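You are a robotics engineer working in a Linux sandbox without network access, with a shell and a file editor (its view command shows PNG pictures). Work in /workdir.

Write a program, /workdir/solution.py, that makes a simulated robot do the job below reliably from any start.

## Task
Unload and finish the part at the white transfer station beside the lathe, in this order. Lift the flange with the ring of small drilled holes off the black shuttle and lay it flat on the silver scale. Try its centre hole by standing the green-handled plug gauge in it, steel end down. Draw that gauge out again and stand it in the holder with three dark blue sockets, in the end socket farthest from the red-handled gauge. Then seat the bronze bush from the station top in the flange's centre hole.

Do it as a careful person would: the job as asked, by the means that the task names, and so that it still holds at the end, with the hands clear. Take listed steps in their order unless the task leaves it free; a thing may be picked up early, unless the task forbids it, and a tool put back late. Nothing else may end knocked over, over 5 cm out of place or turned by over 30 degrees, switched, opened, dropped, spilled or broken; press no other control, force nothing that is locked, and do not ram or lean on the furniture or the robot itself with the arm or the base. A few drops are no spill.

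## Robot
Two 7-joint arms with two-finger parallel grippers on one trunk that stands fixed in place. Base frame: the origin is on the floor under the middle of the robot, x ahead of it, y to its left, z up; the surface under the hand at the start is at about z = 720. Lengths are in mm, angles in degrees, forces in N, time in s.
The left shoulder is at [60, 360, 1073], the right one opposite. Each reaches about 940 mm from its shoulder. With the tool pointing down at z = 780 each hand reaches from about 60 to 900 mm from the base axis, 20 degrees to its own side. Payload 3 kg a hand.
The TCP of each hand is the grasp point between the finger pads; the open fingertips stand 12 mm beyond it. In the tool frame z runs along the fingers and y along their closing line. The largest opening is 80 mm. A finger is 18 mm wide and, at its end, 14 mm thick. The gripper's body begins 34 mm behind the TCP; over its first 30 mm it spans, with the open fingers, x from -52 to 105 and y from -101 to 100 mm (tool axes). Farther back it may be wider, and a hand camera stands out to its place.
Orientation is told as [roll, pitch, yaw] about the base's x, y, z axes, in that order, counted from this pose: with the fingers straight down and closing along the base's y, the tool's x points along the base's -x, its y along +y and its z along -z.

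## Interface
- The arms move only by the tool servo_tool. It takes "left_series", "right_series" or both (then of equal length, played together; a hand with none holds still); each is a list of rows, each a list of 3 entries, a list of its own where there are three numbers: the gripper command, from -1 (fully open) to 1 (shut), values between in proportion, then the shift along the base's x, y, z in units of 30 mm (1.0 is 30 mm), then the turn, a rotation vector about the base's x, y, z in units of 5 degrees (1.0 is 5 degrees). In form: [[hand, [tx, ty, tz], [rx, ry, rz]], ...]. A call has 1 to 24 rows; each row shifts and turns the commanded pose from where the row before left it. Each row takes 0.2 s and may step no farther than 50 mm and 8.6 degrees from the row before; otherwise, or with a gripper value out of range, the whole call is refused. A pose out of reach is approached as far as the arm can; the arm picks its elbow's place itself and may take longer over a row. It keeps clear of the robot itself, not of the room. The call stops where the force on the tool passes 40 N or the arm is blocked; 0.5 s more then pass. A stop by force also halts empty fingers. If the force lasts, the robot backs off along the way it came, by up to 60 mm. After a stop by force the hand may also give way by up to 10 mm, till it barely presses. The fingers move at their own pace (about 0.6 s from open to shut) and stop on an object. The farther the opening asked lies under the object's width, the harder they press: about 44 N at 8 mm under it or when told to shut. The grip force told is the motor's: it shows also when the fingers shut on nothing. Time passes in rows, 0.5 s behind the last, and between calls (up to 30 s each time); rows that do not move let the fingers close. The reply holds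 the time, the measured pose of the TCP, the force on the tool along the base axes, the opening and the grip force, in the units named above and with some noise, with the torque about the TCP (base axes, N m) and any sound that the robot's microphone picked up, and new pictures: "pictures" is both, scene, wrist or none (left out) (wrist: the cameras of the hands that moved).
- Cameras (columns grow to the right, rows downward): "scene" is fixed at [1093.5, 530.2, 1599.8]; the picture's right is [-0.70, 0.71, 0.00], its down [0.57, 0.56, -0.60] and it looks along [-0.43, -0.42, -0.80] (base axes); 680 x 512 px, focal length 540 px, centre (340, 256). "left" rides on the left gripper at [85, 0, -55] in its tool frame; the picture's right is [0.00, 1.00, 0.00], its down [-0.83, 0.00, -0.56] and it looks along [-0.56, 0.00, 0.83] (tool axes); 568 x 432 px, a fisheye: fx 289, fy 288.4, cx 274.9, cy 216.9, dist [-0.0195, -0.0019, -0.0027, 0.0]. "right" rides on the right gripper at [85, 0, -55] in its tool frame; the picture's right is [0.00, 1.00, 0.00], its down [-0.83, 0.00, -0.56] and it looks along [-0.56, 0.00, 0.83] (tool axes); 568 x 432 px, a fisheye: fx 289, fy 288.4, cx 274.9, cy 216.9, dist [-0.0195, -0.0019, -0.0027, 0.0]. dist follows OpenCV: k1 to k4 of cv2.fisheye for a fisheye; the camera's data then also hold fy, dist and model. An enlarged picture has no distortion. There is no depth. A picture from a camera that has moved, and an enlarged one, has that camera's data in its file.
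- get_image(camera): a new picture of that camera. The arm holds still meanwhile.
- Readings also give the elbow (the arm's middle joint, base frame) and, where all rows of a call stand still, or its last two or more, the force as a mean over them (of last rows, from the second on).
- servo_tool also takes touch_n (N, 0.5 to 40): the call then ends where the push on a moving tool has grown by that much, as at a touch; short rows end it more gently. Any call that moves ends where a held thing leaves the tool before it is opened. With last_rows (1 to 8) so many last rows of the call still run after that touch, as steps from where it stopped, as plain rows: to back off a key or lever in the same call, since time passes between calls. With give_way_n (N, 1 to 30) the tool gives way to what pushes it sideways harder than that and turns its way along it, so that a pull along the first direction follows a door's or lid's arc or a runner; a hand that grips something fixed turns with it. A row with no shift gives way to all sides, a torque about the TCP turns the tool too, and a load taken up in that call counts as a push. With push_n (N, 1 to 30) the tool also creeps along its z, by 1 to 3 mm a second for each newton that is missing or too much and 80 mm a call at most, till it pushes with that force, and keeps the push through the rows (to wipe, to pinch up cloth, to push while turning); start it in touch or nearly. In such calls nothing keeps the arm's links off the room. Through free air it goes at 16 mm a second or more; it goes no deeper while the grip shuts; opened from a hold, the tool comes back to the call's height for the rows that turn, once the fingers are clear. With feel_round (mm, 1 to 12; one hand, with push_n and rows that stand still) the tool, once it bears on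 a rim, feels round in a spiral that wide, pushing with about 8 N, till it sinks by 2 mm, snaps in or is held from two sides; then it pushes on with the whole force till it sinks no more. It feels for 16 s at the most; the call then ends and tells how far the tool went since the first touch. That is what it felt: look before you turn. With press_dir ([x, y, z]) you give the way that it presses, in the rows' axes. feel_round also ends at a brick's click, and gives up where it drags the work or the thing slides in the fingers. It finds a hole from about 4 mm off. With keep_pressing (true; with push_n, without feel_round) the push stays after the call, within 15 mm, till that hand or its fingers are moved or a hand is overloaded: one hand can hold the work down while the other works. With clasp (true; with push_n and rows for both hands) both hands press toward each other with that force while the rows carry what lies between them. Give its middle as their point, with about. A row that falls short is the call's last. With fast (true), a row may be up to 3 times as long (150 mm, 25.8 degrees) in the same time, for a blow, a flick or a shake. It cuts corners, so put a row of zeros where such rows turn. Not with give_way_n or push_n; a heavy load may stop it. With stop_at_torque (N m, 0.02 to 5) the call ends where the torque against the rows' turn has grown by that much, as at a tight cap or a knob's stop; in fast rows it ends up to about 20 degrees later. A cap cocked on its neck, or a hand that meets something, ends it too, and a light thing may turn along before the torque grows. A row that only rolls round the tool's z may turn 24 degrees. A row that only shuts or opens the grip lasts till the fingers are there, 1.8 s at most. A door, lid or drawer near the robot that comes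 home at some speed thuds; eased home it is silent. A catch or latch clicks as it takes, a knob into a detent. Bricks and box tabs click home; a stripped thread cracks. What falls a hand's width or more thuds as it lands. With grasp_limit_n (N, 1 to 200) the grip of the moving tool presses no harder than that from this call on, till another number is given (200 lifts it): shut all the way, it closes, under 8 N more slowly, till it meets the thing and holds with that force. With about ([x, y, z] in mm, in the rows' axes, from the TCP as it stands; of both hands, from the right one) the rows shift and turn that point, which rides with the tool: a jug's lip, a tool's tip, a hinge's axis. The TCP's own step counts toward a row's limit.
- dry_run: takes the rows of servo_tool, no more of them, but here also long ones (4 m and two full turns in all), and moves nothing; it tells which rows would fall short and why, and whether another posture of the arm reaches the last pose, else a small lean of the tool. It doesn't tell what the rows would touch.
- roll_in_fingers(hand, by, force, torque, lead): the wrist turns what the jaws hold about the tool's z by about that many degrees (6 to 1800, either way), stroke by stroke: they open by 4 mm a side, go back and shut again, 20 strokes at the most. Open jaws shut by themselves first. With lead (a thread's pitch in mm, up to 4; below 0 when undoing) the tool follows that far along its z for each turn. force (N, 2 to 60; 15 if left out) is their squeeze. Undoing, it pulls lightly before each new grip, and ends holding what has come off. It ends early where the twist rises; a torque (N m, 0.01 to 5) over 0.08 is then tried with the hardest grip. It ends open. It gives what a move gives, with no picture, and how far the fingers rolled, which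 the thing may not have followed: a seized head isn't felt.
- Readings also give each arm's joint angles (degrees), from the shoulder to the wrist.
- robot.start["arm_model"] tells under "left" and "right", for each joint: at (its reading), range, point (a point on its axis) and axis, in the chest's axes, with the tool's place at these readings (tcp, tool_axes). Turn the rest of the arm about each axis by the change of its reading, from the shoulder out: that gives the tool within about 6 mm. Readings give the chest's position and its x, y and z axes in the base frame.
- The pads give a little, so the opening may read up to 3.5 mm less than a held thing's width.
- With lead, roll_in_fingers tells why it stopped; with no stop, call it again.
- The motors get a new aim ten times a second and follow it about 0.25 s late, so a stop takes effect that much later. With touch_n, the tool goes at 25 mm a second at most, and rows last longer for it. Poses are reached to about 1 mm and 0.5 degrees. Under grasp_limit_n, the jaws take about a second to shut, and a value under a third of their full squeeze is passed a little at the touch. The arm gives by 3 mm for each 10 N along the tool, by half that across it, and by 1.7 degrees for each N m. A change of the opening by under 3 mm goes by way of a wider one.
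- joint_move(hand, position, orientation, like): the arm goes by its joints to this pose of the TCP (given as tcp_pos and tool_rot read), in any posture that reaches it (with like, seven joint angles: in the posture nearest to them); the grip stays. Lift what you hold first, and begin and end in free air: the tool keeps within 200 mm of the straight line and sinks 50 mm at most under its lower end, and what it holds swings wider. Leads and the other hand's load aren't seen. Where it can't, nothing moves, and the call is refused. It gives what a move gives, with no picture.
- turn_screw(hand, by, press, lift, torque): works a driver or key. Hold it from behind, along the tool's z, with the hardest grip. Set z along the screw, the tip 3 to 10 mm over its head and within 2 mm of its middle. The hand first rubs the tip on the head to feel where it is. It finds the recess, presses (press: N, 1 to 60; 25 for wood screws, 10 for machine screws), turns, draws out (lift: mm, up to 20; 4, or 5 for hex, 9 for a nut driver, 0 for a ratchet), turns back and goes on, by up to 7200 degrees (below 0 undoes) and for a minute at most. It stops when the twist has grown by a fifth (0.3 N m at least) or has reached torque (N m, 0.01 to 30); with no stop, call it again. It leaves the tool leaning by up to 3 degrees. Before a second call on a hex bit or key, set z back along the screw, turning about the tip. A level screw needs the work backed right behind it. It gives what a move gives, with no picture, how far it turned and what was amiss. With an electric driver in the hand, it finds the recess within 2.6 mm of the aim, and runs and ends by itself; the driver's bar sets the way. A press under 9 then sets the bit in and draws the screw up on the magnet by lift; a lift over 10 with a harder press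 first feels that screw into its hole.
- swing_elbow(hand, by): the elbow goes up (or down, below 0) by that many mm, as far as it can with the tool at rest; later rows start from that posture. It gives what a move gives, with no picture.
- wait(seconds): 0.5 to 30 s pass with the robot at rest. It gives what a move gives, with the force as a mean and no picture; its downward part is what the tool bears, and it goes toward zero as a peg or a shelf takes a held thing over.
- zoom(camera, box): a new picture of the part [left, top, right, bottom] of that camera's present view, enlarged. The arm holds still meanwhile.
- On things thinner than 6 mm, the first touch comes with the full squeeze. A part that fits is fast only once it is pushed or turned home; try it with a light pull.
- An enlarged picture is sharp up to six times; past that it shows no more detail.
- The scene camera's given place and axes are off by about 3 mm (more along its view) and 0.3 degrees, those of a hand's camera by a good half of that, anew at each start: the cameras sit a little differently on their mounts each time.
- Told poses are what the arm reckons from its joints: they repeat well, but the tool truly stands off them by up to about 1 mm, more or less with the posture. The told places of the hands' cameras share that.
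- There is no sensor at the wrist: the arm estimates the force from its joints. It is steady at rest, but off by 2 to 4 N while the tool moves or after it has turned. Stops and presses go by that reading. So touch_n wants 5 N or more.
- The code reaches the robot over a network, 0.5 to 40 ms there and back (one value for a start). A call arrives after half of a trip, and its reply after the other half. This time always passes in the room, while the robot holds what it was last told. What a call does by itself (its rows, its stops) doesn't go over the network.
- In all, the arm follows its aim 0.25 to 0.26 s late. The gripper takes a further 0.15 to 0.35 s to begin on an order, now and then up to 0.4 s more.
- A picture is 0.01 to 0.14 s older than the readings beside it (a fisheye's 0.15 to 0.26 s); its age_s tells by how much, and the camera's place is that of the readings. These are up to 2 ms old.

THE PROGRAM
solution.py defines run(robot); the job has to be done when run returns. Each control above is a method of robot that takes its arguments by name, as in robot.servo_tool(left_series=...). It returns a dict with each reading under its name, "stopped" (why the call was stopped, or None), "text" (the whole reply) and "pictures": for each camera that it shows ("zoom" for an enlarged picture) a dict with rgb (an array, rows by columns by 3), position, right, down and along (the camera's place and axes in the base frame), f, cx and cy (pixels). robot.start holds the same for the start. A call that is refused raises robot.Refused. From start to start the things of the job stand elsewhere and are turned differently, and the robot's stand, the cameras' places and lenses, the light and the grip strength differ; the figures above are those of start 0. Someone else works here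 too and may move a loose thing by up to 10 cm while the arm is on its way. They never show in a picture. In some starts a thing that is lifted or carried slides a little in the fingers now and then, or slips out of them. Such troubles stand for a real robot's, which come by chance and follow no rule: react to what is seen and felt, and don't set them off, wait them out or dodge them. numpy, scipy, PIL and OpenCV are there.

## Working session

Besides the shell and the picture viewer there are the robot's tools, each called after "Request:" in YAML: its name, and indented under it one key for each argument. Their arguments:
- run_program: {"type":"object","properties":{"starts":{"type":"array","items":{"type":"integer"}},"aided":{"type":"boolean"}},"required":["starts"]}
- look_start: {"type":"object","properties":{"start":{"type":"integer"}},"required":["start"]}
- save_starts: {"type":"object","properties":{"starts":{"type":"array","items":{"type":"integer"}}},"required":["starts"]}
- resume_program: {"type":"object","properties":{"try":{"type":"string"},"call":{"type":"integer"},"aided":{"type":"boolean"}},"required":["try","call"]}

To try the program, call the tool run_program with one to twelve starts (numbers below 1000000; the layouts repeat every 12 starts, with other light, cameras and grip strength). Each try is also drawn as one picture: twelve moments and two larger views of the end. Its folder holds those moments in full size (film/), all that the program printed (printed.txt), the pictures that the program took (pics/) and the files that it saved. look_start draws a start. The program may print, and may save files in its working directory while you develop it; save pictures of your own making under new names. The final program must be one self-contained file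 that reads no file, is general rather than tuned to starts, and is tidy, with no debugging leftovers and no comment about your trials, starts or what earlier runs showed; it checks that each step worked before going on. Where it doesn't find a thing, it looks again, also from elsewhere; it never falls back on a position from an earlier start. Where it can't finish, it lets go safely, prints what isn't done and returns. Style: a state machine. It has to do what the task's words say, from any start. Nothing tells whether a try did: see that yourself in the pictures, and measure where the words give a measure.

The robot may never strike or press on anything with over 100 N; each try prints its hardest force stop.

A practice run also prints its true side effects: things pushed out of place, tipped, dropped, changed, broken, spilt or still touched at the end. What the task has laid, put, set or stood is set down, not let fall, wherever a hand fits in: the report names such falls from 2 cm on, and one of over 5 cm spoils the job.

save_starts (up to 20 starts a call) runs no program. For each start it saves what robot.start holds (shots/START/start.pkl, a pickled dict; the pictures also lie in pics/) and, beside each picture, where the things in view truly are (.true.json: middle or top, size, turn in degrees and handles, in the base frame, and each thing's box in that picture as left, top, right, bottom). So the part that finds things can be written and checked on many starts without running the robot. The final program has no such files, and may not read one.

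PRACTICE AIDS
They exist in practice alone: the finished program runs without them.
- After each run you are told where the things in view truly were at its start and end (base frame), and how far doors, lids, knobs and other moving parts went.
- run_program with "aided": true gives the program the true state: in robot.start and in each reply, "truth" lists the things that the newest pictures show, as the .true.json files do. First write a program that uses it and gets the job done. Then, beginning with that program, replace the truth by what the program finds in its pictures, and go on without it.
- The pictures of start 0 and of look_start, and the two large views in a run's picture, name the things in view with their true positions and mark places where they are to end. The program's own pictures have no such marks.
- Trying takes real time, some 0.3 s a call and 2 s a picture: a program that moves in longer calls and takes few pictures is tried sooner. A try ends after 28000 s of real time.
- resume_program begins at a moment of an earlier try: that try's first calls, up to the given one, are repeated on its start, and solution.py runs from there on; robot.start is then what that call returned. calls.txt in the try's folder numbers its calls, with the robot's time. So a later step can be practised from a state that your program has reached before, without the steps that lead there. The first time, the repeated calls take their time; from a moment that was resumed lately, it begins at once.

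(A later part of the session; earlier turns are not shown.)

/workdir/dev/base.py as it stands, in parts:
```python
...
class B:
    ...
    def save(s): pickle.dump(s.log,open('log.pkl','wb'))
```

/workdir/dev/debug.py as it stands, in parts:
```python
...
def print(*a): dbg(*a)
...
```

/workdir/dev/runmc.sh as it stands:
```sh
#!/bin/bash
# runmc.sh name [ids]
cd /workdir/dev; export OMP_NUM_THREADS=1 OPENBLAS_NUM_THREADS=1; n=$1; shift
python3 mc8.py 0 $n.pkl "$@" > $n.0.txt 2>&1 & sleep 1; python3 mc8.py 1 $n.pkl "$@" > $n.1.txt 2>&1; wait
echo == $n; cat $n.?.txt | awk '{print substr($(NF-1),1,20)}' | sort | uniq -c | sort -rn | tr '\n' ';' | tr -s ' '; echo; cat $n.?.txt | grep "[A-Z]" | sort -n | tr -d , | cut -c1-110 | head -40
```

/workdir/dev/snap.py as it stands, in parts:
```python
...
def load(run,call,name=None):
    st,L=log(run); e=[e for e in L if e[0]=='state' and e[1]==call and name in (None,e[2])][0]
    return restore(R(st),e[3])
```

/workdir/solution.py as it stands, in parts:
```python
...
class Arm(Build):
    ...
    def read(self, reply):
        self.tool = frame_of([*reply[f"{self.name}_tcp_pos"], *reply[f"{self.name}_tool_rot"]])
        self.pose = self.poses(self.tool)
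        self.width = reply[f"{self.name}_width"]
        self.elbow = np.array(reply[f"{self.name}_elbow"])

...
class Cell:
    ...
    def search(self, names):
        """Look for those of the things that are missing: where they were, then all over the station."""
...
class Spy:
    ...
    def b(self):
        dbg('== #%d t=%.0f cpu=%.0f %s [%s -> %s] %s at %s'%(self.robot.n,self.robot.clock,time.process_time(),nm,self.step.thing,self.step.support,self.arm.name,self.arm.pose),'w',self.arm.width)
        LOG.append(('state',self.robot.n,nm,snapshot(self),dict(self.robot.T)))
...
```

```bash
cd /workdir; cat dev/build.sh; cat dev/src/60_robot.py
```

```text
#!/bin/bash
# build.sh [final]
cd /workdir/dev
if [ "$1" = final ]; then cat src/*.py > ../solution.py; else cat src/*.py debug.py "$@" > ../solution.py; fi
python3 -m py_compile ../solution.py; d=hist/$(date +%d%H%M%S); mkdir -p $d; cp src/*.py debug.py $d; wc -l ../solution.py
# ---------------------------------------------------------------- arms and cameras

FULL_GRIP, GENTLE_GRIP, LIGHT_GRIP = 200.0, 8.0, 6.0
MOST_ROWS = 24
EXTRA_BERTH = 10.0      # that the forearm gives to things after each time the arm was blocked


class Setback(Exception):
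    """Something did not go as it should; the job may try again."""


class NoWay(Setback):
    """An arm finds no free way to a pose."""


class Arm(Build):
    """Moves one arm and keeps its latest readings."""

    def __init__(self, robot, name):
        start = robot.start
        shoulder = np.array(start["arm_model"][name]["point"][1]) @ np.array(start["chest axes"])
        super().__init__(start["chest position"] + shoulder, 1 if name == "left" else -1)
        self.robot, self.name = robot, name
        self.opening = FULL_OPENING
        self.trim = 0.0     # how far along the closing line the fingers go beyond what the camera tells
        self.read(start)
        self.aim = self.pose

    def read(self, reply):
        self.tool = frame_of([*reply[f"{self.name}_tcp_pos"], *reply[f"{self.name}_tool_rot"]])
        self.pose = self.poses(self.tool)
        self.width = reply[f"{self.name}_width"]
        self.elbow = np.array(reply[f"{self.name}_elbow"])

    def as_it_stands(self):
        """This arm for the planner, with the elbow as far aside as it is now."""
        arm = copy.copy(self)
        arm.elbow_way = self.elbow - self.shoulder
        return arm

    def play(self, poses, **options):
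        """Pass through the poses, one in each row.  Tell why the arm stopped early, if it did."""
        for first in range(0, len(poses), MOST_ROWS):
            part = np.array([self.aim, *poses[first:first + MOST_ROWS]])
            axes = Rotation.from_euler("xyz", part[:, 3:], degrees=True)
            turns = (axes[1:] * axes[:-1].inv()).as_rotvec(degrees=True)
            rows = [[1 - 2 * self.opening / FULL_OPENING, (step / 30).tolist(), (twist / 5).tolist()]
                    for step, twist in zip(np.diff(part[:, :3], axis=0), turns)]
            reply = self.robot.servo_tool(**{f"{self.name}_series": rows}, **options)
            self.read(reply)
            self.aim = part[-1]
            lag = np.abs(self.pose - self.aim)
            if reply["stopped"] or lag[:3].max() > 15 or lag[3:].max() > 6:
                self.aim = self.pose
                if "blocked" in (reply["stopped"] or ""):
                    self.forearm = self.forearm + [0, 0, EXTRA_BERTH]
                    raise Setback(f"the {self.name} arm is blocked")
                return reply["stopped"] or "it fell short"
        return None

    def raise_elbow(self):
        """Bring the elbow up to where the planner takes it to be."""
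        for _ in range(3):
            if np.linalg.norm(self.elbow - self.posture(self.pose).elbow) > 35:
                with contextlib.suppress(self.robot.Refused):
                    self.read(self.robot.swing_elbow(hand=self.name, by=100))

    def slide(self, goal, pace=8.0, **options):
        """Go straight to a pose, by that many mm in each row, and come to rest."""
        change = np.abs(goal - self.aim)
        rows = int(max(np.linalg.norm(change[:3]) / pace, change[3:].sum() / 3)) + 1
        return self.play([*np.linspace(self.aim, goal, rows + 1)[1:], goal], **options)

    def settle(self, goal):
        """Go to a pose nearby, and take out what error the arm leaves."""
        for _ in range(3):
            stop = self.slide(goal)
            error = np.abs(self.pose - goal)
            if stop or (error[:3].max() < 0.6 and error[3:5].max() < 0.4):
                return stop
            self.aim = goal + 0.8 * (self.pose - goal)
        self.aim = goal
        return None

    def feel(self, goal, within, forces=(10.0, 13.0)):
        """Creep down to a pose until something is touched; tell whether that is near enough to it.

        The force is only an estimate, so a touch that comes too early is tried again.
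        """
        for force in forces:
            self.slide(goal, pace=2.5, touch_n=force)
            near = np.linalg.norm(self.pose[:3] - goal[:3]) < within
            if self.pose[2] > self.aim[2] + 1.5:
                self.slide(raised(self.aim, self.pose[2] - self.aim[2]))
            if near:
                return True
        return False

    def set_fingers(self, opening, force=FULL_GRIP):
        self.opening = opening
        self.play([self.aim] * 4, grasp_limit_n=force)


class Camera:
    """Takes views, corrected for the camera's tint and for how it sits on its mount."""

    def __init__(self, robot, name, arm=None):
        self.robot, self.name, self.arm = robot, name, arm
        self.first = robot.start["pictures"][name]
        self.cast = colour_cast(self.first)
        self.offset = np.zeros(3)
        if arm:
            view = self.view(self.first)
            guesses = [arm.tool @ frame([0.83 * k, y, -0.56 * k]) for k in (-3, 0, 3) for y in (-1.5, 1.5)]
            self.correct(arm.tool, best_fit(fit_shape([view], OPEN_FINGERS, guess, (3, 3, 3, 0, 0, 0), 4)
                                            for guess in guesses))

    def mount_axes(self):
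        return self.arm.tool[:3, :3] if self.arm else np.eye(3)

    def correct(self, known, fit):
        """Shift the camera so that a thing of known place is seen there."""
        if fit.score > FIND_SCORE:
            self.offset += (origin_of(known) - origin_of(fit.frame)) @ self.mount_axes()

    def view(self, picture, blockers=()):
        return View(picture, picture["position"] + self.mount_axes() @ self.offset, self.cast, blockers)

    def take(self, blockers):
        return self.view(self.robot.get_image(camera=self.name)["pictures"][self.name], blockers)

    def enlarge(self, view, points):
        """An enlarged view of those of the points that the view has in its frame."""
        pixels = view.pixels(points[view.frames(points)])
        if not len(pixels):
            return view
        corners = np.clip([pixels.min(axis=0) - 20, pixels.max(axis=0) + 20], 0, view.size)
        reply = self.robot.zoom(camera=self.name, box=[int(k) for k in corners.ravel()])
        return self.view(reply["pictures"]["zoom"], view.blockers)
```

```bash
cd /workdir/dev; wc -l falls2.?.txt; cat falls2.?.txt | awk '{print substr($(NF-1),1,20)}' | sort | uniq -c | sort -rn | tr '\n' ';' | tr -s ' '; echo; cat falls2.?.txt | grep "[A-Z]" | sort -n | tr -d , | cut -c1-110 | head -40; python3 -c "
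import pickle;print(len(pickle.load(open('falls2.pkl','rb'))))"
```

```text
  80 falls2.0.txt
  84 falls2.1.txt
 164 total
 29 0>ok; 28 85>11>ok; 21 T>T>T>T>T>T>T>T>T>X; 11 85>0>ok; 11 11>ok; 7 31>ok; 7 100>11>ok; 5 113>11>ok; 4 N>N>X; 4 85>31>ok; 4 31>0>ok; 4 0>0>ok; 3 85>0>0>ok; 3 22>ok; 3 22>0>ok; 3 113>0>ok; 3 100>0>0>ok; 2 113>85>0>ok; 2 113>22>ok; 2 100>22>0>ok; 2 100>0>ok; 1 ok; 1 T>31>ok; 1 T>22>ok; 1 85>113>11>ok; 1 85>100>0>0>ok; 1 113>85>11>ok;
5 0 3 [-176 -365 16] 83 N>N>X 8
6 0 3 [-344 -298 16] 83 N>N>X 29
9 0 3 [-211 -328 16] 83 N>N>X 15
11 0 3 [-361 -299 14] 180 T>T>T>T>T>T>T>T>T>X 15
13 0 3 [-208 -255 14] 180 T>T>T>T>T>T>T>T>T>X 25
19 1 3 [-303 -202 16] 83 T>31>ok 8
25 1 3 [-217 -148 14] 180 T>T>T>T>T>T>T>T>T>X 19
40 2 3 [-170 -253 14] 180 T>T>T>T>T>T>T>T>T>X 27
41 2 3 [-211 -284 14] 180 T>T>T>T>T>T>T>T>T>X 18
52 3 3 [-331 -346 14] 180 T>T>T>T>T>T>T>T>T>X 14
66 4 3 [-315 -139 23] 180 T>T>T>T>T>T>T>T>T>X 18
69 4 3 [-276 -113 14] 180 T>T>T>T>T>T>T>T>T>X 17
70 5 3 [-288 -194 16] 83 T>22>ok 10
80 5 3 [-226 -286 14] 180 T>T>T>T>T>T>T>T>T>X 16
94 6 3 [-289 -132 14] 180 T>T>T>T>T>T>T>T>T>X 17
95 6 3 [-212 -332 14] 180 N>N>X 21
109 7 3 [-151 -126 14] 180 T>T>T>T>T>T>T>T>T>X 14
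122 8 3 [-276 -277 14] 180 T>T>T>T>T>T>T>T>T>X 21
127 9 3 [-268 -244 27] 83 T>T>T>T>T>T>T>T>T>X 29
136 9 3 [-315 -107 14] 180 T>T>T>T>T>T>T>T>T>X 17
137 9 3 [-362 -151 14] 180 T>T>T>T>T>T>T>T>T>X 14
138 9 3 [-428 -193 14] 180 T>T>T>T>T>T>T>T>T>X 19
139 9 3 [-354 -151 14] 180 T>T>T>T>T>T>T>T>T>X 15
150 10 3 [-215 -268 14] 180 T>T>T>T>T>T>T>T>T>X 26
151 10 3 [-257 -341 14] 180 T>T>T>T>T>T>T>T>T>X 25
152 10 3 [-218 -308 14] 180 T>T>T>T>T>T>T>T>T>X 27
153 10 3 [-184 -322 14] 180 T>T>T>T>T>T>T>T>T>X 25
168
```

```bash
cd /workdir/dev; sleep 45; cat /tmp/bash_jobs.1000/681b0e703d8c/rc; kill -- -$(cat /tmp/bash_jobs.1000/681b0e703d8c/pid) 2>/dev/null; sleep 1; cp falls2.0.txt falls2.old0; cp falls2.1.txt falls2.old1; grep -n "hold = final_hold" final_065.py; head -30 mc8.py; timeout 500 bash runmc.sh falls2 11 13 25 40 41 52 66 69 80 94 109 122 127 136 137 138 139 150 151 152 153
```

```text
1888:        hold = final_hold(self.held, self.hold)
"""whole state machine, kinematic, from fallen / moved places: mc8.py part file [ids]"""
from mc import *
import builtins
Cell.inspect=lambda s,n,v:s.bench.places[n]
def search(s,names): s.bench.missing-=set(n for n in names if n!=s.held)
Cell.search=search
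def feel(s,goal,within,forces=0): s.play([goal]); return True
Arm.feel=feel
def setf(s,o,force=0): s.opening=o; s.width=o or 30
Arm.set_fingers=setf
R.wait=lambda *a,**k:None
Job.check_scale=lambda s:s.lower
Job.check_straddle=lambda s,g:None
Job.finish=lambda s:CH.append('ok')
Job.give_up=lambda s:CH.append('X')
def lower(s): s.arm.play([s.arm.poses(s.rest@s.hold)]); return s.release
Job.lower=lower
r0_=Job.release
def release(s):
    th,sup=s.held,s.way.support; n=r0_(s)
    if not sup:
        rest=s.rest; tilt=slant(axis_of(rest)); CH.append('%.0f'%tilt)
        if 40<=tilt<135: s.bench.note(th,frame([*origin_of(rest)[:2],720])@spin(bearing(axis_of(rest)))@leaned(th,94 if th==GAUGE else 83))
        elif tilt<40: s.bench.note(th,frame([*origin_of(rest)[:2],720]))
    return n
Job.release=release
CH=[]
def pr(m):
    if m.startswith('Setback'): CH.append('R' if 'free way' in m else 'N' if 'no hand' in m else 'S' if 'has slid' in m else "W" if "not where" in m else "T" if "little room" in m else m)
lib.print=pr; lib.SETBACKS_ALLOWED=8
== falls2
 5 85>100>11>ok; 2 85>100>0>ok; 1 85>85>31>ok; 1 85>85>11>ok; 1 85>85>0>ok; 1 85>31>ok; 1 180>85>100>11>ok; 1 180>113>11>ok; 1 11>0>ok; 1 113>22>ok; 1 113>11>ok; 1 113>0>ok; 1 113>0>0>ok; 1 100>85>22>ok; 1 100>100>0>ok; 1 100>0>ok;cat: /tmp/bash_jobs.1000/681b0e703d8c/rc: No such file or directory
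```

```bash
cd /workdir; bash dev/build.sh final; awk 'length>120' solution.py; python3 -m pyflakes solution.py 2>&1 | head; python3 - <<'E'
import re,ast
s=open('/workdir/solution.py').read()
t=ast.parse(s)
names=set()
for n in ast.walk(t):
    if isinstance(n,(ast.FunctionDef,ast.ClassDef)): names.add(n.name)
for n in t.body:
    if isinstance(n,ast.Assign):
        for tg in n.targets:
            for m in ast.walk(tg):
                if isinstance(m,ast.Name): names.add(m.id)
    if isinstance(n,(ast.Import,ast.ImportFrom)):
        for a in n.names: names.add(a.asname or a.name)
print([n for n in names if len(re.findall(r'\b'+n+r'\b',s))<2])
print([l for l in s.splitlines() if re.search(r'#.*\b(start \d|trial|run \d|earlier|debug|truth)',l,re.I) or 'open(' in l or 'truth' in l or 'pickle' in l])
E
cp solution.py dev/final_072.py; sed -n 1,40p solution.py
```

```text
2238 ../solution.py
python3.13: No module named pyflakes
['TRY_BORE']
[]
"""Lay the flange on the scale, try its bore with the green gauge, stow the gauge, seat the bush.

Lengths are in mm, angles in degrees, forces in N.  A pose is [x, y, z, roll, pitch, yaw]
of a TCP in the base frame; a frame is a 4 x 4 matrix.
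"""
import contextlib
import copy
import itertools
from collections import Counter, namedtuple

import cv2
import numpy as np
from scipy.spatial.transform import Rotation

UP = np.array([0.0, 0.0, 1.0])
TOOL_DOWN = np.diag([-1.0, 1.0, -1.0])


# ---------------------------------------------------------------- geometry

def unit(v):
    return v / (np.linalg.norm(v, axis=-1, keepdims=True) + 1e-12)


def dot(a, b):
    return np.sum(a * b, axis=-1)


def wrap(angle, period=360.0):
    return (angle + period / 2) % period - period / 2


def bearing(v):
    return np.degrees(np.arctan2(v[..., 1], v[..., 0]))


def heading(angle):
    a = np.radians(angle)
    return np.stack([np.cos(a), np.sin(a), 0 * a], axis=-1)
```

Request:
run_program:
  starts: [192,193,194,195,196,197,198,199,200,201,202,203]
  aided: false

```text
start 192: the program ran to its end; ended at 421 s after 269 calls; force stops 0; side effects: none; picture: runs/072_start192/film.png
truly, at the start (base frame, mm): drilled flange middle [806.0, 382.0, 798.0], turned -45.0 degrees; parts scale middle [904.0, 144.0, 729.0], turned -105.0 degrees; green plug gauge middle [605.0, -26.0, 777.0], turned 162.0 degrees; drilled flange bore top [809.0, 379.0, 783.0], turned 11.0 degrees; left gauge socket top [515.0, -51.0, 728.0], turned -45.0 degrees; bronze bush middle [744.0, -181.0, 734.0], turned 104.0 degrees; red plug gauge middle [597.0, -133.0, 785.0], turned -46.0 degrees; gauge holder middle [556.0, -92.0, 736.0], turned -45.0 degrees; shuttle middle [806.0, 382.0, 757.0], slid to 0.0 (shut 0.0, open 340.0)
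truly, at the end (base frame, mm): drilled flange middle [877.0, 151.0, 754.0], turned 80.0 degrees; parts scale middle [904.0, 144.0, 729.0], turned -105.0 degrees; green plug gauge middle [515.0, -50.0, 785.0], turned -35.0 degrees; drilled flange bore top [877.0, 151.0, 738.0], turned 135.0 degrees; left gauge socket top [515.0, -51.0, 728.0], turned -45.0 degrees; bronze bush middle [877.0, 152.0, 753.0], turned 42.0 degrees; shuttle middle [806.0, 382.0, 757.0], slid to 0.0 (shut 0.0, open 340.0)
truly, parts that move: shuttle slides from 0 (shut) to 340 (open) mm: 0 at the start, 0 to 0 on the way, 0 at the end; parts scale tare button slides from 0 (shut) to 2 (open) mm: -0 at the start, -0 to -0 on the way, -0 at the end; shuttle valve turns from -40 (shut) to 40 (open) degrees: -40 at the start, -40 to -40 on the way, -40 at the end; station air cock turns from 0 (shut) to 90 (open) degrees: 90 at the start, 90 to 90 on the way, 90 at the end
Done: lay the flange on the scale.
Done: stand the green gauge in the flange's centre hole.
Done: stand the green gauge in the holder.
Done: seat the bush in the flange.
The job is done.

start 193: the program ran to its end; ended at 422 s after 301 calls; force stops 0; side effects: none; picture: runs/072_start193/film.png
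truly, at the start (base frame, mm): drilled flange middle [840.0, 149.0, 798.0], turned -90.0 degrees; parts scale middle [783.0, -131.0, 729.0], turned -16.0 degrees; green plug gauge middle [324.0, 179.0, 777.0], turned 142.0 degrees; drilled flange bore top [840.0, 145.0, 783.0], turned -34.0 degrees; left gauge socket top [360.0, 95.0, 728.0], turned -90.0 degrees; bronze bush middle [437.0, -7.0, 734.0], turned 111.0 degrees; socket middle [340.0, 318.0, 734.0], turned -90.0 degrees; parts scale tare button middle [813.0, -229.0, 739.0], slid to -0.0 (shut 0.0, open 2.0); gauge holder middle [360.0, 37.0, 736.0], turned -90.0 degrees; red plug gauge middle [360.0, -23.0, 785.0], turned -90.0 degrees
truly, at the end (base frame, mm): drilled flange middle [782.0, -134.0, 754.0], turned -123.0 degrees; parts scale middle [783.0, -131.0, 729.0], turned -16.0 degrees; green plug gauge middle [360.0, 95.0, 785.0], turned 100.0 degrees; drilled flange bore top [782.0, -134.0, 738.0], turned -68.0 degrees; left gauge socket top [360.0, 95.0, 728.0], turned -90.0 degrees; bronze bush middle [782.0, -134.0, 753.0], turned -128.0 degrees
truly, parts that move: parts scale tare button slides from 0 (shut) to 2 (open) mm: -0 at the start, -0 to -0 on the way, -0 at the end; shuttle slides from 0 (shut) to 340 (open) mm: 0 at the start, 0 to 0 on the way, 0 at the end; shuttle valve turns from -40 (shut) to 40 (open) degrees: -40 at the start, -40 to -40 on the way, -40 at the end; station air cock turns from 0 (shut) to 90 (open) degrees: 90 at the start, 90 to 90 on the way, 90 at the end
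Done: lay the flange on the scale.
Done: stand the green gauge in the flange's centre hole.
Setback while going to stand the green gauge in the holder: the green gauge is not in the fingers.
Setback while going to stand the green gauge in the holder: the green gauge is not in the fingers.
Done: stand the green gauge in the holder.
Done: seat the bush in the flange.
The job is done.

start 194: the program ran to its end; ended at 845 s after 498 calls; force stops 0; side effects: none; picture: runs/072_start194/film.png
truly, at the start (base frame, mm): drilled flange middle [840.0, 49.0, 798.0], turned -90.0 degrees; parts scale middle [797.0, -194.0, 729.0], turned -5.0 degrees; green plug gauge middle [381.0, 72.0, 777.0], turned -24.0 degrees; drilled flange bore top [840.0, 45.0, 783.0], turned -34.0 degrees; left gauge socket top [360.0, -25.0, 728.0], turned -90.0 degrees; bronze bush middle [435.0, -110.0, 734.0], turned 123.0 degrees; red plug gauge middle [360.0, -143.0, 785.0], turned -90.0 degrees; gauge holder middle [360.0, -83.0, 736.0], turned -90.0 degrees; socket middle [340.0, 198.0, 734.0], turned -90.0 degrees
truly, at the end (base frame, mm): drilled flange middle [787.0, -199.0, 754.0], turned -81.0 degrees; parts scale middle [797.0, -194.0, 729.0], turned -5.0 degrees; green plug gauge middle [338.0, -8.0, 785.0], turned -163.0 degrees; drilled flange bore top [787.0, -199.0, 738.0], turned -26.0 degrees; left gauge socket top [339.0, -9.0, 728.0], turned -103.0 degrees; bronze bush middle [787.0, -199.0, 753.0], turned 33.0 degrees
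truly, parts that move: parts scale tare button slides from 0 (shut) to 2 (open) mm: -0 at the start, -0 to -0 on the way, -0 at the end; shuttle slides from 0 (shut) to 340 (open) mm: 0 at the start, 0 to 0 on the way, 0 at the end; shuttle valve turns from -40 (shut) to 40 (open) degrees: -40 at the start, -40 to -40 on the way, -40 at the end; station air cock turns from 0 (shut) to 90 (open) degrees: 90 at the start, 90 to 90 on the way, 90 at the end
Setback while going to lay the flange on the scale: a finger landed on the flange.
Setback while going to lay the flange on the scale: there is too little room at the flange.
Done: lay the flange on the scale.
Done: stand the green gauge in the flange's centre hole.
Setback while going to stand the green gauge in the holder: the green gauge is not in the fingers.
Setback while going to stand the green gauge in the holder: the fingers met something before they were round the green gauge.
Setback while going to stand the green gauge in the holder: the green gauge is not in the fingers.
Done: stand the green gauge in the holder.
Setback while going to seat the bush in the flange: the bush is not in the fingers.
Done: seat the bush in the flange.
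The job is done.

start 195: the program ran to its end; ended at 525 s after 343 calls; force stops 0; side effects: none; picture: runs/072_start195/film.png
truly, at the start (base frame, mm): drilled flange middle [771.0, 346.0, 798.0], turned -45.0 degrees; parts scale middle [875.0, 97.0, 729.0], turned 8.0 degrees; green plug gauge middle [356.0, 23.0, 777.0], turned 120.0 degrees; drilled flange bore top [774.0, 343.0, 783.0], turned 11.0 degrees; left gauge socket top [480.0, -86.0, 728.0], turned -45.0 degrees; bronze bush middle [733.0, -176.0, 734.0], turned -73.0 degrees; red plug gauge middle [562.0, -168.0, 785.0], turned -46.0 degrees; gauge holder middle [521.0, -127.0, 736.0], turned -45.0 degrees
truly, at the end (base frame, mm): drilled flange middle [879.0, 105.0, 754.0], turned -38.0 degrees; parts scale middle [875.0, 97.0, 729.0], turned 8.0 degrees; green plug gauge middle [480.0, -86.0, 785.0], turned 25.0 degrees; drilled flange bore top [879.0, 105.0, 738.0], turned 17.0 degrees; left gauge socket top [480.0, -86.0, 728.0], turned -45.0 degrees; bronze bush middle [879.0, 105.0, 753.0], turned 157.0 degrees; shuttle middle [770.0, 347.0, 757.0], slid to 0.1 (shut 0.0, open 340.0)
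truly, parts that move: shuttle slides from 0 (shut) to 340 (open) mm: 0 at the start, 0 to 0.1 on the way, 0.1 at the end; parts scale tare button slides from 0 (shut) to 2 (open) mm: -0 at the start, -0 to -0 on the way, -0 at the end; station air cock turns from 0 (shut) to 90 (open) degrees: 90 at the start, 90 to 90 on the way, 90 at the end; shuttle valve turns from -40 (shut) to 40 (open) degrees: -40 at the start, -40 to -40 on the way, -40 at the end
Setback while going to lay the flange on the scale: the flange is not in the fingers.
Done: lay the flange on the scale.
Done: stand the green gauge in the flange's centre hole.
Done: stand the green gauge in the holder.
Done: seat the bush in the flange.
The job is done.

start 196: the program ran to its end; ended at 310 s after 216 calls; force stops 0; side effects: none; picture: runs/072_start196/film.png
truly, at the start (base frame, mm): drilled flange middle [790.0, -301.0, 798.0], turned -90.0 degrees; parts scale middle [628.0, -551.0, 729.0], turned 62.0 degrees; green plug gauge middle [335.0, -220.0, 777.0], turned 151.0 degrees; drilled flange bore top [790.0, -305.0, 783.0], turned -34.0 degrees; left gauge socket top [310.0, -364.0, 728.0], turned -90.0 degrees; bronze bush middle [444.0, -407.0, 734.0], turned 84.0 degrees; red plug gauge middle [310.0, -481.0, 785.0], turned -90.0 degrees; gauge holder middle [310.0, -422.0, 736.0], turned -90.0 degrees; socket middle [290.0, -140.0, 734.0], turned -90.0 degrees; shuttle middle [790.0, -300.0, 757.0], slid to 0.0 (shut 0.0, open 340.0)
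truly, at the end (base frame, mm): drilled flange middle [633.0, -554.0, 754.0], turned 93.0 degrees; parts scale middle [628.0, -551.0, 729.0], turned 62.0 degrees; green plug gauge middle [310.0, -363.0, 785.0], turned 80.0 degrees; drilled flange bore top [633.0, -554.0, 738.0], turned 148.0 degrees; left gauge socket top [310.0, -364.0, 728.0], turned -90.0 degrees; bronze bush middle [633.0, -554.0, 753.0], turned 84.0 degrees; parts scale tare button middle [730.0, -543.0, 739.0], slid to -0.0 (shut 0.0, open 2.0); red plug gauge middle [310.0, -481.0, 785.0], turned -90.0 degrees; gauge holder middle [310.0, -422.0, 736.0], turned -90.0 degrees
truly, parts that move: shuttle slides from 0 (shut) to 340 (open) mm: 0 at the start, 0 to 0 on the way, 0 at the end; parts scale tare button slides from 0 (shut) to 2 (open) mm: -0 at the start, -0 to -0 on the way, -0 at the end; station air cock turns from 0 (shut) to 90 (open) degrees: 90 at the start, 90 to 90 on the way, 90 at the end; shuttle valve turns from -40 (shut) to 40 (open) degrees: -40 at the start, -40 to -40 on the way, -40 at the end
Done: lay the flange on the scale.
Done: stand the green gauge in the flange's centre hole.
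Done: stand the green gauge in the holder.
Done: seat the bush in the flange.
The job is done.

start 197: the program ran to its end; ended at 430 s after 292 calls; force stops 0; side effects: none; picture: runs/072_start197/film.png
truly, at the start (base frame, mm): drilled flange middle [790.0, -301.0, 798.0], turned -90.0 degrees; parts scale middle [790.0, -547.0, 729.0], turned -121.0 degrees; green plug gauge middle [375.0, -416.0, 777.0], turned -3.0 degrees; drilled flange bore top [790.0, -305.0, 783.0], turned -34.0 degrees; left gauge socket top [310.0, -375.0, 728.0], turned -90.0 degrees; bronze bush middle [303.0, -649.0, 734.0], turned 18.0 degrees; red plug gauge middle [310.0, -493.0, 785.0], turned -90.0 degrees; gauge holder middle [310.0, -433.0, 736.0], turned -90.0 degrees
truly, at the end (base frame, mm): drilled flange middle [795.0, -551.0, 754.0], turned -92.0 degrees; parts scale middle [790.0, -547.0, 729.0], turned -121.0 degrees; green plug gauge middle [310.0, -376.0, 785.0], turned -120.0 degrees; drilled flange bore top [795.0, -551.0, 738.0], turned -37.0 degrees; left gauge socket top [310.0, -375.0, 728.0], turned -90.0 degrees; bronze bush middle [795.0, -551.0, 753.0], turned -39.0 degrees; parts scale tare button middle [688.0, -549.0, 739.0], slid to -0.0 (shut 0.0, open 2.0); red plug gauge middle [310.0, -493.0, 785.0], turned -90.0 degrees; gauge holder middle [310.0, -433.0, 736.0], turned -90.0 degrees
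truly, parts that move: parts scale tare button slides from 0 (shut) to 2 (open) mm: -0 at the start, -0 to -0 on the way, -0 at the end; shuttle slides from 0 (shut) to 340 (open) mm: 0 at the start, 0 to 0 on the way, 0 at the end; jog handwheel turns from 0 (shut) to 360 (open) degrees: 0 at the start, 0 to 0 on the way, 0 at the end; lathe emergency stop slides from 0 (shut) to 7 (open) mm: 0 at the start, 0 to 0 on the way, 0 at the end; chuck button slides from 0 (shut) to 4 (open) mm: -0 at the start, -0 to -0 on the way, -0 at the end; shuttle valve turns from -40 (shut) to 40 (open) degrees: -40 at the start, -40 to -40 on the way, -40 at the end; station air cock turns from 0 (shut) to 90 (open) degrees: 90 at the start, 90 to 90 on the way, 90 at the end
Done: lay the flange on the scale.
Done: stand the green gauge in the flange's centre hole.
Done: stand the green gauge in the holder.
Setback while going to seat the bush in the flange: the bush is not where it was seen.
Setback while going to seat the bush in the flange: there is too little room at the bush.
Setback while going to lay the flange on the scale: the flange is not where it was seen.
Done: lay the flange on the scale.
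Done: seat the bush in the flange.
The job is done.

start 198: the program ran to its end; ended at 354 s after 238 calls; force stops 0; side effects: none; picture: runs/072_start198/film.png
truly, at the start (base frame, mm): drilled flange middle [771.0, 346.0, 798.0], turned -45.0 degrees; parts scale middle [882.0, 168.0, 729.0], turned 126.0 degrees; green plug gauge middle [407.0, 35.0, 777.0], turned -46.0 degrees; drilled flange bore top [774.0, 343.0, 783.0], turned 11.0 degrees; left gauge socket top [457.0, -19.0, 728.0], turned -45.0 degrees; bronze bush middle [658.0, -46.0, 734.0], turned 33.0 degrees; red plug gauge middle [540.0, -101.0, 785.0], turned -45.0 degrees; gauge holder middle [498.0, -60.0, 736.0], turned -45.0 degrees; socket middle [285.0, 125.0, 734.0], turned -45.0 degrees; shuttle middle [771.0, 347.0, 757.0], slid to 0.0 (shut 0.0, open 340.0)
truly, at the end (base frame, mm): drilled flange middle [882.0, 167.0, 754.0], turned 81.0 degrees; parts scale middle [882.0, 168.0, 729.0], turned 126.0 degrees; green plug gauge middle [457.0, -18.0, 785.0], turned -140.0 degrees; drilled flange bore top [882.0, 167.0, 738.0], turned 136.0 degrees; left gauge socket top [457.0, -19.0, 728.0], turned -45.0 degrees; bronze bush middle [882.0, 167.0, 753.0], turned 132.0 degrees; shuttle middle [771.0, 347.0, 757.0], slid to 0.0 (shut 0.0, open 340.0)
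truly, parts that move: shuttle slides from 0 (shut) to 340 (open) mm: 0 at the start, 0 to 0 on the way, 0 at the end; parts scale tare button slides from 0 (shut) to 2 (open) mm: -0 at the start, -0 to -0 on the way, -0 at the end; shuttle valve turns from -40 (shut) to 40 (open) degrees: -40 at the start, -40 to -40 on the way, -40 at the end; station air cock turns from 0 (shut) to 90 (open) degrees: 90 at the start, 90 to 90 on the way, 90 at the end
Done: lay the flange on the scale.
Done: stand the green gauge in the flange's centre hole.
Done: stand the green gauge in the holder.
Done: seat the bush in the flange.
The job is done.

start 199: the program ran to its end; ended at 335 s after 227 calls; force stops 0; side effects: none; picture: runs/072_start199/film.png
truly, at the start (base frame, mm): drilled flange middle [771.0, 346.0, 798.0], turned -45.0 degrees; parts scale middle [928.0, 151.0, 729.0], turned 129.0 degrees; green plug gauge middle [324.0, 58.0, 777.0], turned -6.0 degrees; drilled flange bore top [774.0, 343.0, 783.0], turned 11.0 degrees; left gauge socket top [468.0, -29.0, 728.0], turned -45.0 degrees; bronze bush middle [395.0, 19.0, 734.0], turned -76.0 degrees; red plug gauge middle [551.0, -112.0, 785.0], turned -45.0 degrees; gauge holder middle [509.0, -70.0, 736.0], turned -45.0 degrees; socket middle [296.0, 115.0, 734.0], turned -45.0 degrees; shuttle middle [770.0, 347.0, 757.0], slid to 0.0 (shut 0.0, open 340.0)
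truly, at the end (base frame, mm): drilled flange middle [878.0, 159.0, 754.0], turned 83.0 degrees; parts scale middle [928.0, 151.0, 729.0], turned 129.0 degrees; green plug gauge middle [467.0, -29.0, 785.0], turned -96.0 degrees; drilled flange bore top [878.0, 159.0, 738.0], turned 138.0 degrees; left gauge socket top [468.0, -29.0, 728.0], turned -45.0 degrees; bronze bush middle [878.0, 159.0, 753.0], turned -122.0 degrees; shuttle middle [770.0, 347.0, 757.0], slid to -0.0 (shut 0.0, open 340.0)
truly, parts that move: shuttle slides from 0 (shut) to 340 (open) mm: 0 at the start, 0 to 0 on the way, -0 at the end; parts scale tare button slides from 0 (shut) to 2 (open) mm: -0 at the start, -0 to -0 on the way, -0 at the end; station air cock turns from 0 (shut) to 90 (open) degrees: 90 at the start, 90 to 90 on the way, 90 at the end; shuttle valve turns from -40 (shut) to 40 (open) degrees: -40 at the start, -40 to -40 on the way, -40 at the end
Done: lay the flange on the scale.
Done: stand the green gauge in the flange's centre hole.
Done: stand the green gauge in the holder.
Done: seat the bush in the flange.
The job is done.

start 200: the program ran to its end; ended at 371 s after 246 calls; force stops 0; side effects: none; picture: runs/072_start200/film.png
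truly, at the start (base frame, mm): drilled flange middle [840.0, 149.0, 798.0], turned -90.0 degrees; parts scale middle [756.0, -110.0, 729.0], turned 156.0 degrees; green plug gauge middle [357.0, 176.0, 777.0], turned 44.0 degrees; drilled flange bore top [840.0, 145.0, 783.0], turned -34.0 degrees; left gauge socket top [360.0, 106.0, 728.0], turned -90.0 degrees; bronze bush middle [390.0, -195.0, 734.0], turned 70.0 degrees; socket middle [340.0, 329.0, 734.0], turned -90.0 degrees; parts scale tare button middle [741.0, -9.0, 739.0], slid to -0.0 (shut 0.0, open 2.0); gauge holder middle [360.0, 48.0, 736.0], turned -90.0 degrees; red plug gauge middle [360.0, -11.0, 785.0], turned -90.0 degrees
truly, at the end (base frame, mm): drilled flange middle [744.0, -118.0, 754.0], turned -126.0 degrees; parts scale middle [756.0, -110.0, 729.0], turned 156.0 degrees; green plug gauge middle [359.0, 106.0, 785.0], turned 81.0 degrees; drilled flange bore top [744.0, -118.0, 738.0], turned -71.0 degrees; left gauge socket top [360.0, 106.0, 728.0], turned -90.0 degrees; bronze bush middle [744.0, -118.0, 753.0], turned 69.0 degrees
truly, parts that move: parts scale tare button slides from 0 (shut) to 2 (open) mm: -0 at the start, -0 to -0 on the way, -0 at the end; shuttle slides from 0 (shut) to 340 (open) mm: 0 at the start, 0 to 0 on the way, 0 at the end; shuttle valve turns from -40 (shut) to 40 (open) degrees: -40 at the start, -40 to -40 on the way, -40 at the end; station air cock turns from 0 (shut) to 90 (open) degrees: 90 at the start, 90 to 90 on the way, 90 at the end
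Done: lay the flange on the scale.
Done: stand the green gauge in the flange's centre hole.
Done: stand the green gauge in the holder.
Setback while going to seat the bush in the flange: the bush stands on the edge of the bore.
Done: seat the bush in the flange.
The job is done.

start 201: the program ran to its end; ended at 327 s after 223 calls; force stops 0; side effects: none; picture: runs/072_start201/film.png
truly, at the start (base frame, mm): drilled flange middle [771.0, 346.0, 798.0], turned -45.0 degrees; parts scale middle [810.0, 101.0, 729.0], turned 108.0 degrees; green plug gauge middle [356.0, 100.0, 777.0], turned 7.0 degrees; drilled flange bore top [774.0, 343.0, 783.0], turned 11.0 degrees; left gauge socket top [468.0, -29.0, 728.0], turned -45.0 degrees; bronze bush middle [603.0, -47.0, 734.0], turned -150.0 degrees; red plug gauge middle [550.0, -112.0, 785.0], turned -45.0 degrees; gauge holder middle [509.0, -70.0, 736.0], turned -45.0 degrees; socket middle [296.0, 115.0, 734.0], turned -45.0 degrees
truly, at the end (base frame, mm): drilled flange middle [807.0, 101.0, 754.0], turned 14.0 degrees; parts scale middle [810.0, 101.0, 729.0], turned 109.0 degrees; green plug gauge middle [467.0, -28.0, 785.0], turned -95.0 degrees; drilled flange bore top [807.0, 101.0, 738.0], turned 69.0 degrees; left gauge socket top [468.0, -29.0, 728.0], turned -45.0 degrees; bronze bush middle [807.0, 101.0, 753.0], turned -99.0 degrees; shuttle middle [771.0, 347.0, 757.0], slid to 0.0 (shut 0.0, open 340.0)
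truly, parts that move: shuttle slides from 0 (shut) to 340 (open) mm: 0 at the start, 0 to 0 on the way, 0 at the end; parts scale tare button slides from 0 (shut) to 2 (open) mm: -0 at the start, -0 to -0 on the way, -0 at the end; station air cock turns from 0 (shut) to 90 (open) degrees: 90 at the start, 90 to 90 on the way, 90 at the end; shuttle valve turns from -40 (shut) to 40 (open) degrees: -40 at the start, -40 to -40 on the way, -40 at the end
Done: lay the flange on the scale.
Done: stand the green gauge in the flange's centre hole.
Done: stand the green gauge in the holder.
Setback while going to seat the bush in the flange: the bush stands on the edge of the bore.
Done: seat the bush in the flange.
The job is done.

start 202: the program ran to its end; ended at 322 s after 223 calls; force stops 0; side effects: none; picture: runs/072_start202/film.png
truly, at the start (base frame, mm): drilled flange middle [840.0, 149.0, 798.0], turned -90.0 degrees; parts scale middle [716.0, -42.0, 729.0], turned 69.0 degrees; green plug gauge middle [350.0, 192.0, 777.0], turned 29.0 degrees; drilled flange bore top [840.0, 145.0, 783.0], turned -34.0 degrees; left gauge socket top [328.0, 50.0, 728.0], turned -90.0 degrees; bronze bush middle [599.0, -205.0, 734.0], turned 24.0 degrees; parts scale tare button middle [816.0, -22.0, 739.0], slid to -0.0 (shut 0.0, open 2.0); red plug gauge middle [328.0, -66.0, 785.0], turned -91.0 degrees; socket middle [308.0, 270.0, 734.0], turned -90.0 degrees; shuttle middle [840.0, 150.0, 757.0], slid to 0.0 (shut 0.0, open 340.0)
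truly, at the end (base frame, mm): drilled flange middle [716.0, -33.0, 754.0], turned -142.0 degrees; parts scale middle [716.0, -42.0, 729.0], turned 69.0 degrees; green plug gauge middle [328.0, 49.0, 785.0], turned -40.0 degrees; drilled flange bore top [716.0, -33.0, 738.0], turned -87.0 degrees; left gauge socket top [328.0, 50.0, 728.0], turned -90.0 degrees; bronze bush middle [716.0, -33.0, 753.0], turned 95.0 degrees
truly, parts that move: parts scale tare button slides from 0 (shut) to 2 (open) mm: -0 at the start, -0 to -0 on the way, -0 at the end; shuttle slides from 0 (shut) to 340 (open) mm: 0 at the start, 0 to 0 on the way, 0 at the end; station air cock turns from 0 (shut) to 90 (open) degrees: 90 at the start, 90 to 90 on the way, 90 at the end; shuttle valve turns from -40 (shut) to 40 (open) degrees: -40 at the start, -40 to -40 on the way, -40 at the end
Done: lay the flange on the scale.
Done: stand the green gauge in the flange's centre hole.
Done: stand the green gauge in the holder.
Setback while going to seat the bush in the flange: the arm did not get through (stopped in row 10 (right hand): the held thing left the tool; the commanded pose is now the measured one).
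Done: seat the bush in the flange.
The job is done.

start 203: the program ran to its end; ended at 513 s after 340 calls; force stops 0; side effects: none; picture: runs/072_start203/film.png
truly, at the start (base frame, mm): drilled flange middle [840.0, 149.0, 798.0], turned -90.0 degrees; parts scale middle [798.0, -116.0, 729.0], turned -76.0 degrees; green plug gauge middle [357.0, 186.0, 777.0], turned -169.0 degrees; drilled flange bore top [840.0, 145.0, 783.0], turned -34.0 degrees; left gauge socket top [360.0, 111.0, 728.0], turned -90.0 degrees; bronze bush middle [437.0, -166.0, 734.0], turned -159.0 degrees; red plug gauge middle [360.0, -7.0, 785.0], turned -90.0 degrees; parts scale tare button middle [727.0, -190.0, 739.0], slid to -0.0 (shut 0.0, open 2.0); socket middle [340.0, 335.0, 734.0], turned -90.0 degrees; gauge holder middle [360.0, 53.0, 736.0], turned -90.0 degrees
truly, at the end (base frame, mm): drilled flange middle [797.0, -115.0, 754.0], turned -122.0 degrees; parts scale middle [798.0, -116.0, 729.0], turned -76.0 degrees; green plug gauge middle [360.0, 111.0, 785.0], turned 29.0 degrees; drilled flange bore top [797.0, -115.0, 738.0], turned -67.0 degrees; left gauge socket top [360.0, 111.0, 728.0], turned -90.0 degrees; bronze bush middle [797.0, -115.0, 753.0], turned 98.0 degrees
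truly, parts that move: parts scale tare button slides from 0 (shut) to 2 (open) mm: -0 at the start, -0 to -0 on the way, -0 at the end; shuttle slides from 0 (shut) to 340 (open) mm: 0 at the start, 0 to 0 on the way, 0 at the end; shuttle valve turns from -40 (shut) to 40 (open) degrees: -40 at the start, -40 to -40 on the way, -40 at the end; station air cock turns from 0 (shut) to 90 (open) degrees: 90 at the start, 90 to 90 on the way, 90 at the end
Done: lay the flange on the scale.
Done: stand the green gauge in the flange's centre hole.
Done: stand the green gauge in the holder.
Done: seat the bush in the flange.
The job is done.
```

View /workdir/runs/072_start194/film.png

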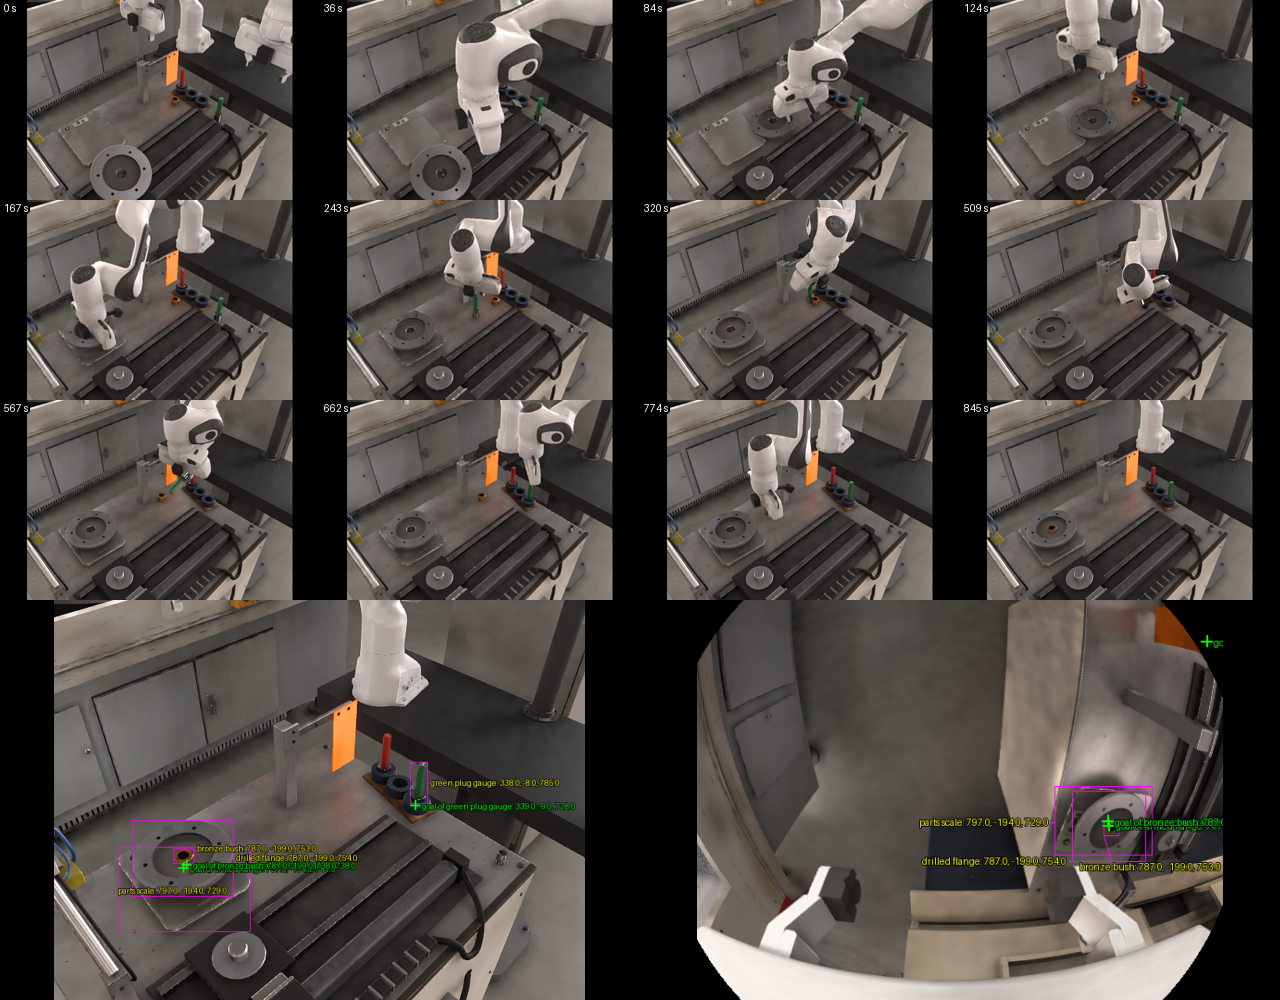

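View /workdir/runs/072_start197/film.png

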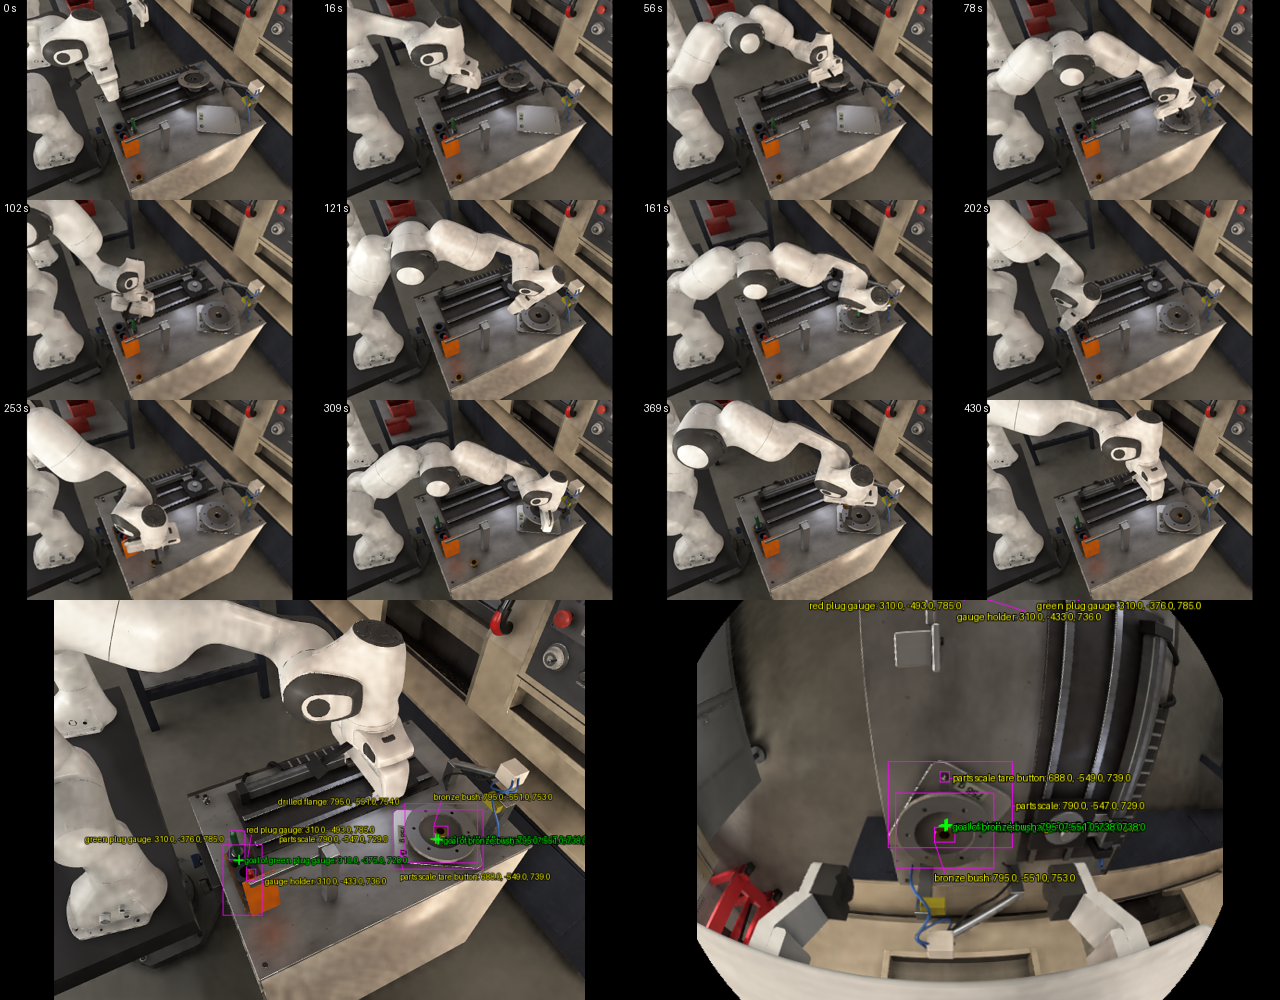

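```bash
cd /workdir/runs; ls 072_start194; ls 072_start194/pics | grep scene.png | tr '\n' ' '; echo; for s in 193 194 195 197 202; do echo == $s; grep -n -i -E "left the tool|thud|stopped|sound" 072_start$s/calls.txt | cut -c1-220 | grep -v -i "touch" | head -12; done; head -5 072_start194/calls.txt | cut -c1-250
```

```text
calls.txt
film
film.png
pics
printed.txt
solution.py
000_scene.png 001_scene.png 046_scene.png 118_scene.png 129_scene.png 167_scene.png 201_scene.png 242_scene.png 249_scene.png 311_scene.png 316_scene.png 346_scene.png 382_scene.png 443_scene.png 491_scene.png 543_scene.png 
== 193
== 194
== 195
== 197
== 202
1 0.4 s get_image
2 0.5 s get_image
3 0.5 s get_image
4 2.9 s servo_tool
5 4.6 s servo_tool
```

```bash
cd /workdir/runs; python3 - <<'E'
from PIL import Image, ImageDraw
import glob,os
fs=sorted(glob.glob('072_start194/pics/*_scene.png'))[1:]
W=Image.new('RGB',(5*300,3*300))
for i,f in enumerate(fs):
    im=Image.open(f).convert('RGB').crop((300,120,540,360)).resize((300,300),Image.LANCZOS)
    ImageDraw.Draw(im).text((3,3),os.path.basename(f),fill='yellow')
    W.paste(im,(i%5*300,i//5*300))
W.save('/workdir/dev/v194.png')
fs=[f for f in sorted(glob.glob('072_start194/pics/*.png')) if ('left' in f or 'right' in f) and 235<=int(os.path.basename(f)[:3])<=400]
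print(len(fs))
n=6
W=Image.new('RGB',(n*284,((len(fs)+n-1)//n)*216))
for i,f in enumerate(fs):
    im=Image.open(f).convert('RGB').resize((284,216),Image.LANCZOS)
    ImageDraw.Draw(im).text((3,3),os.path.basename(f),fill='yellow')
    W.paste(im,(i%n*284,i//n*216))
W.save('/workdir/dev/v194b.png')
E
```

```text
18
```

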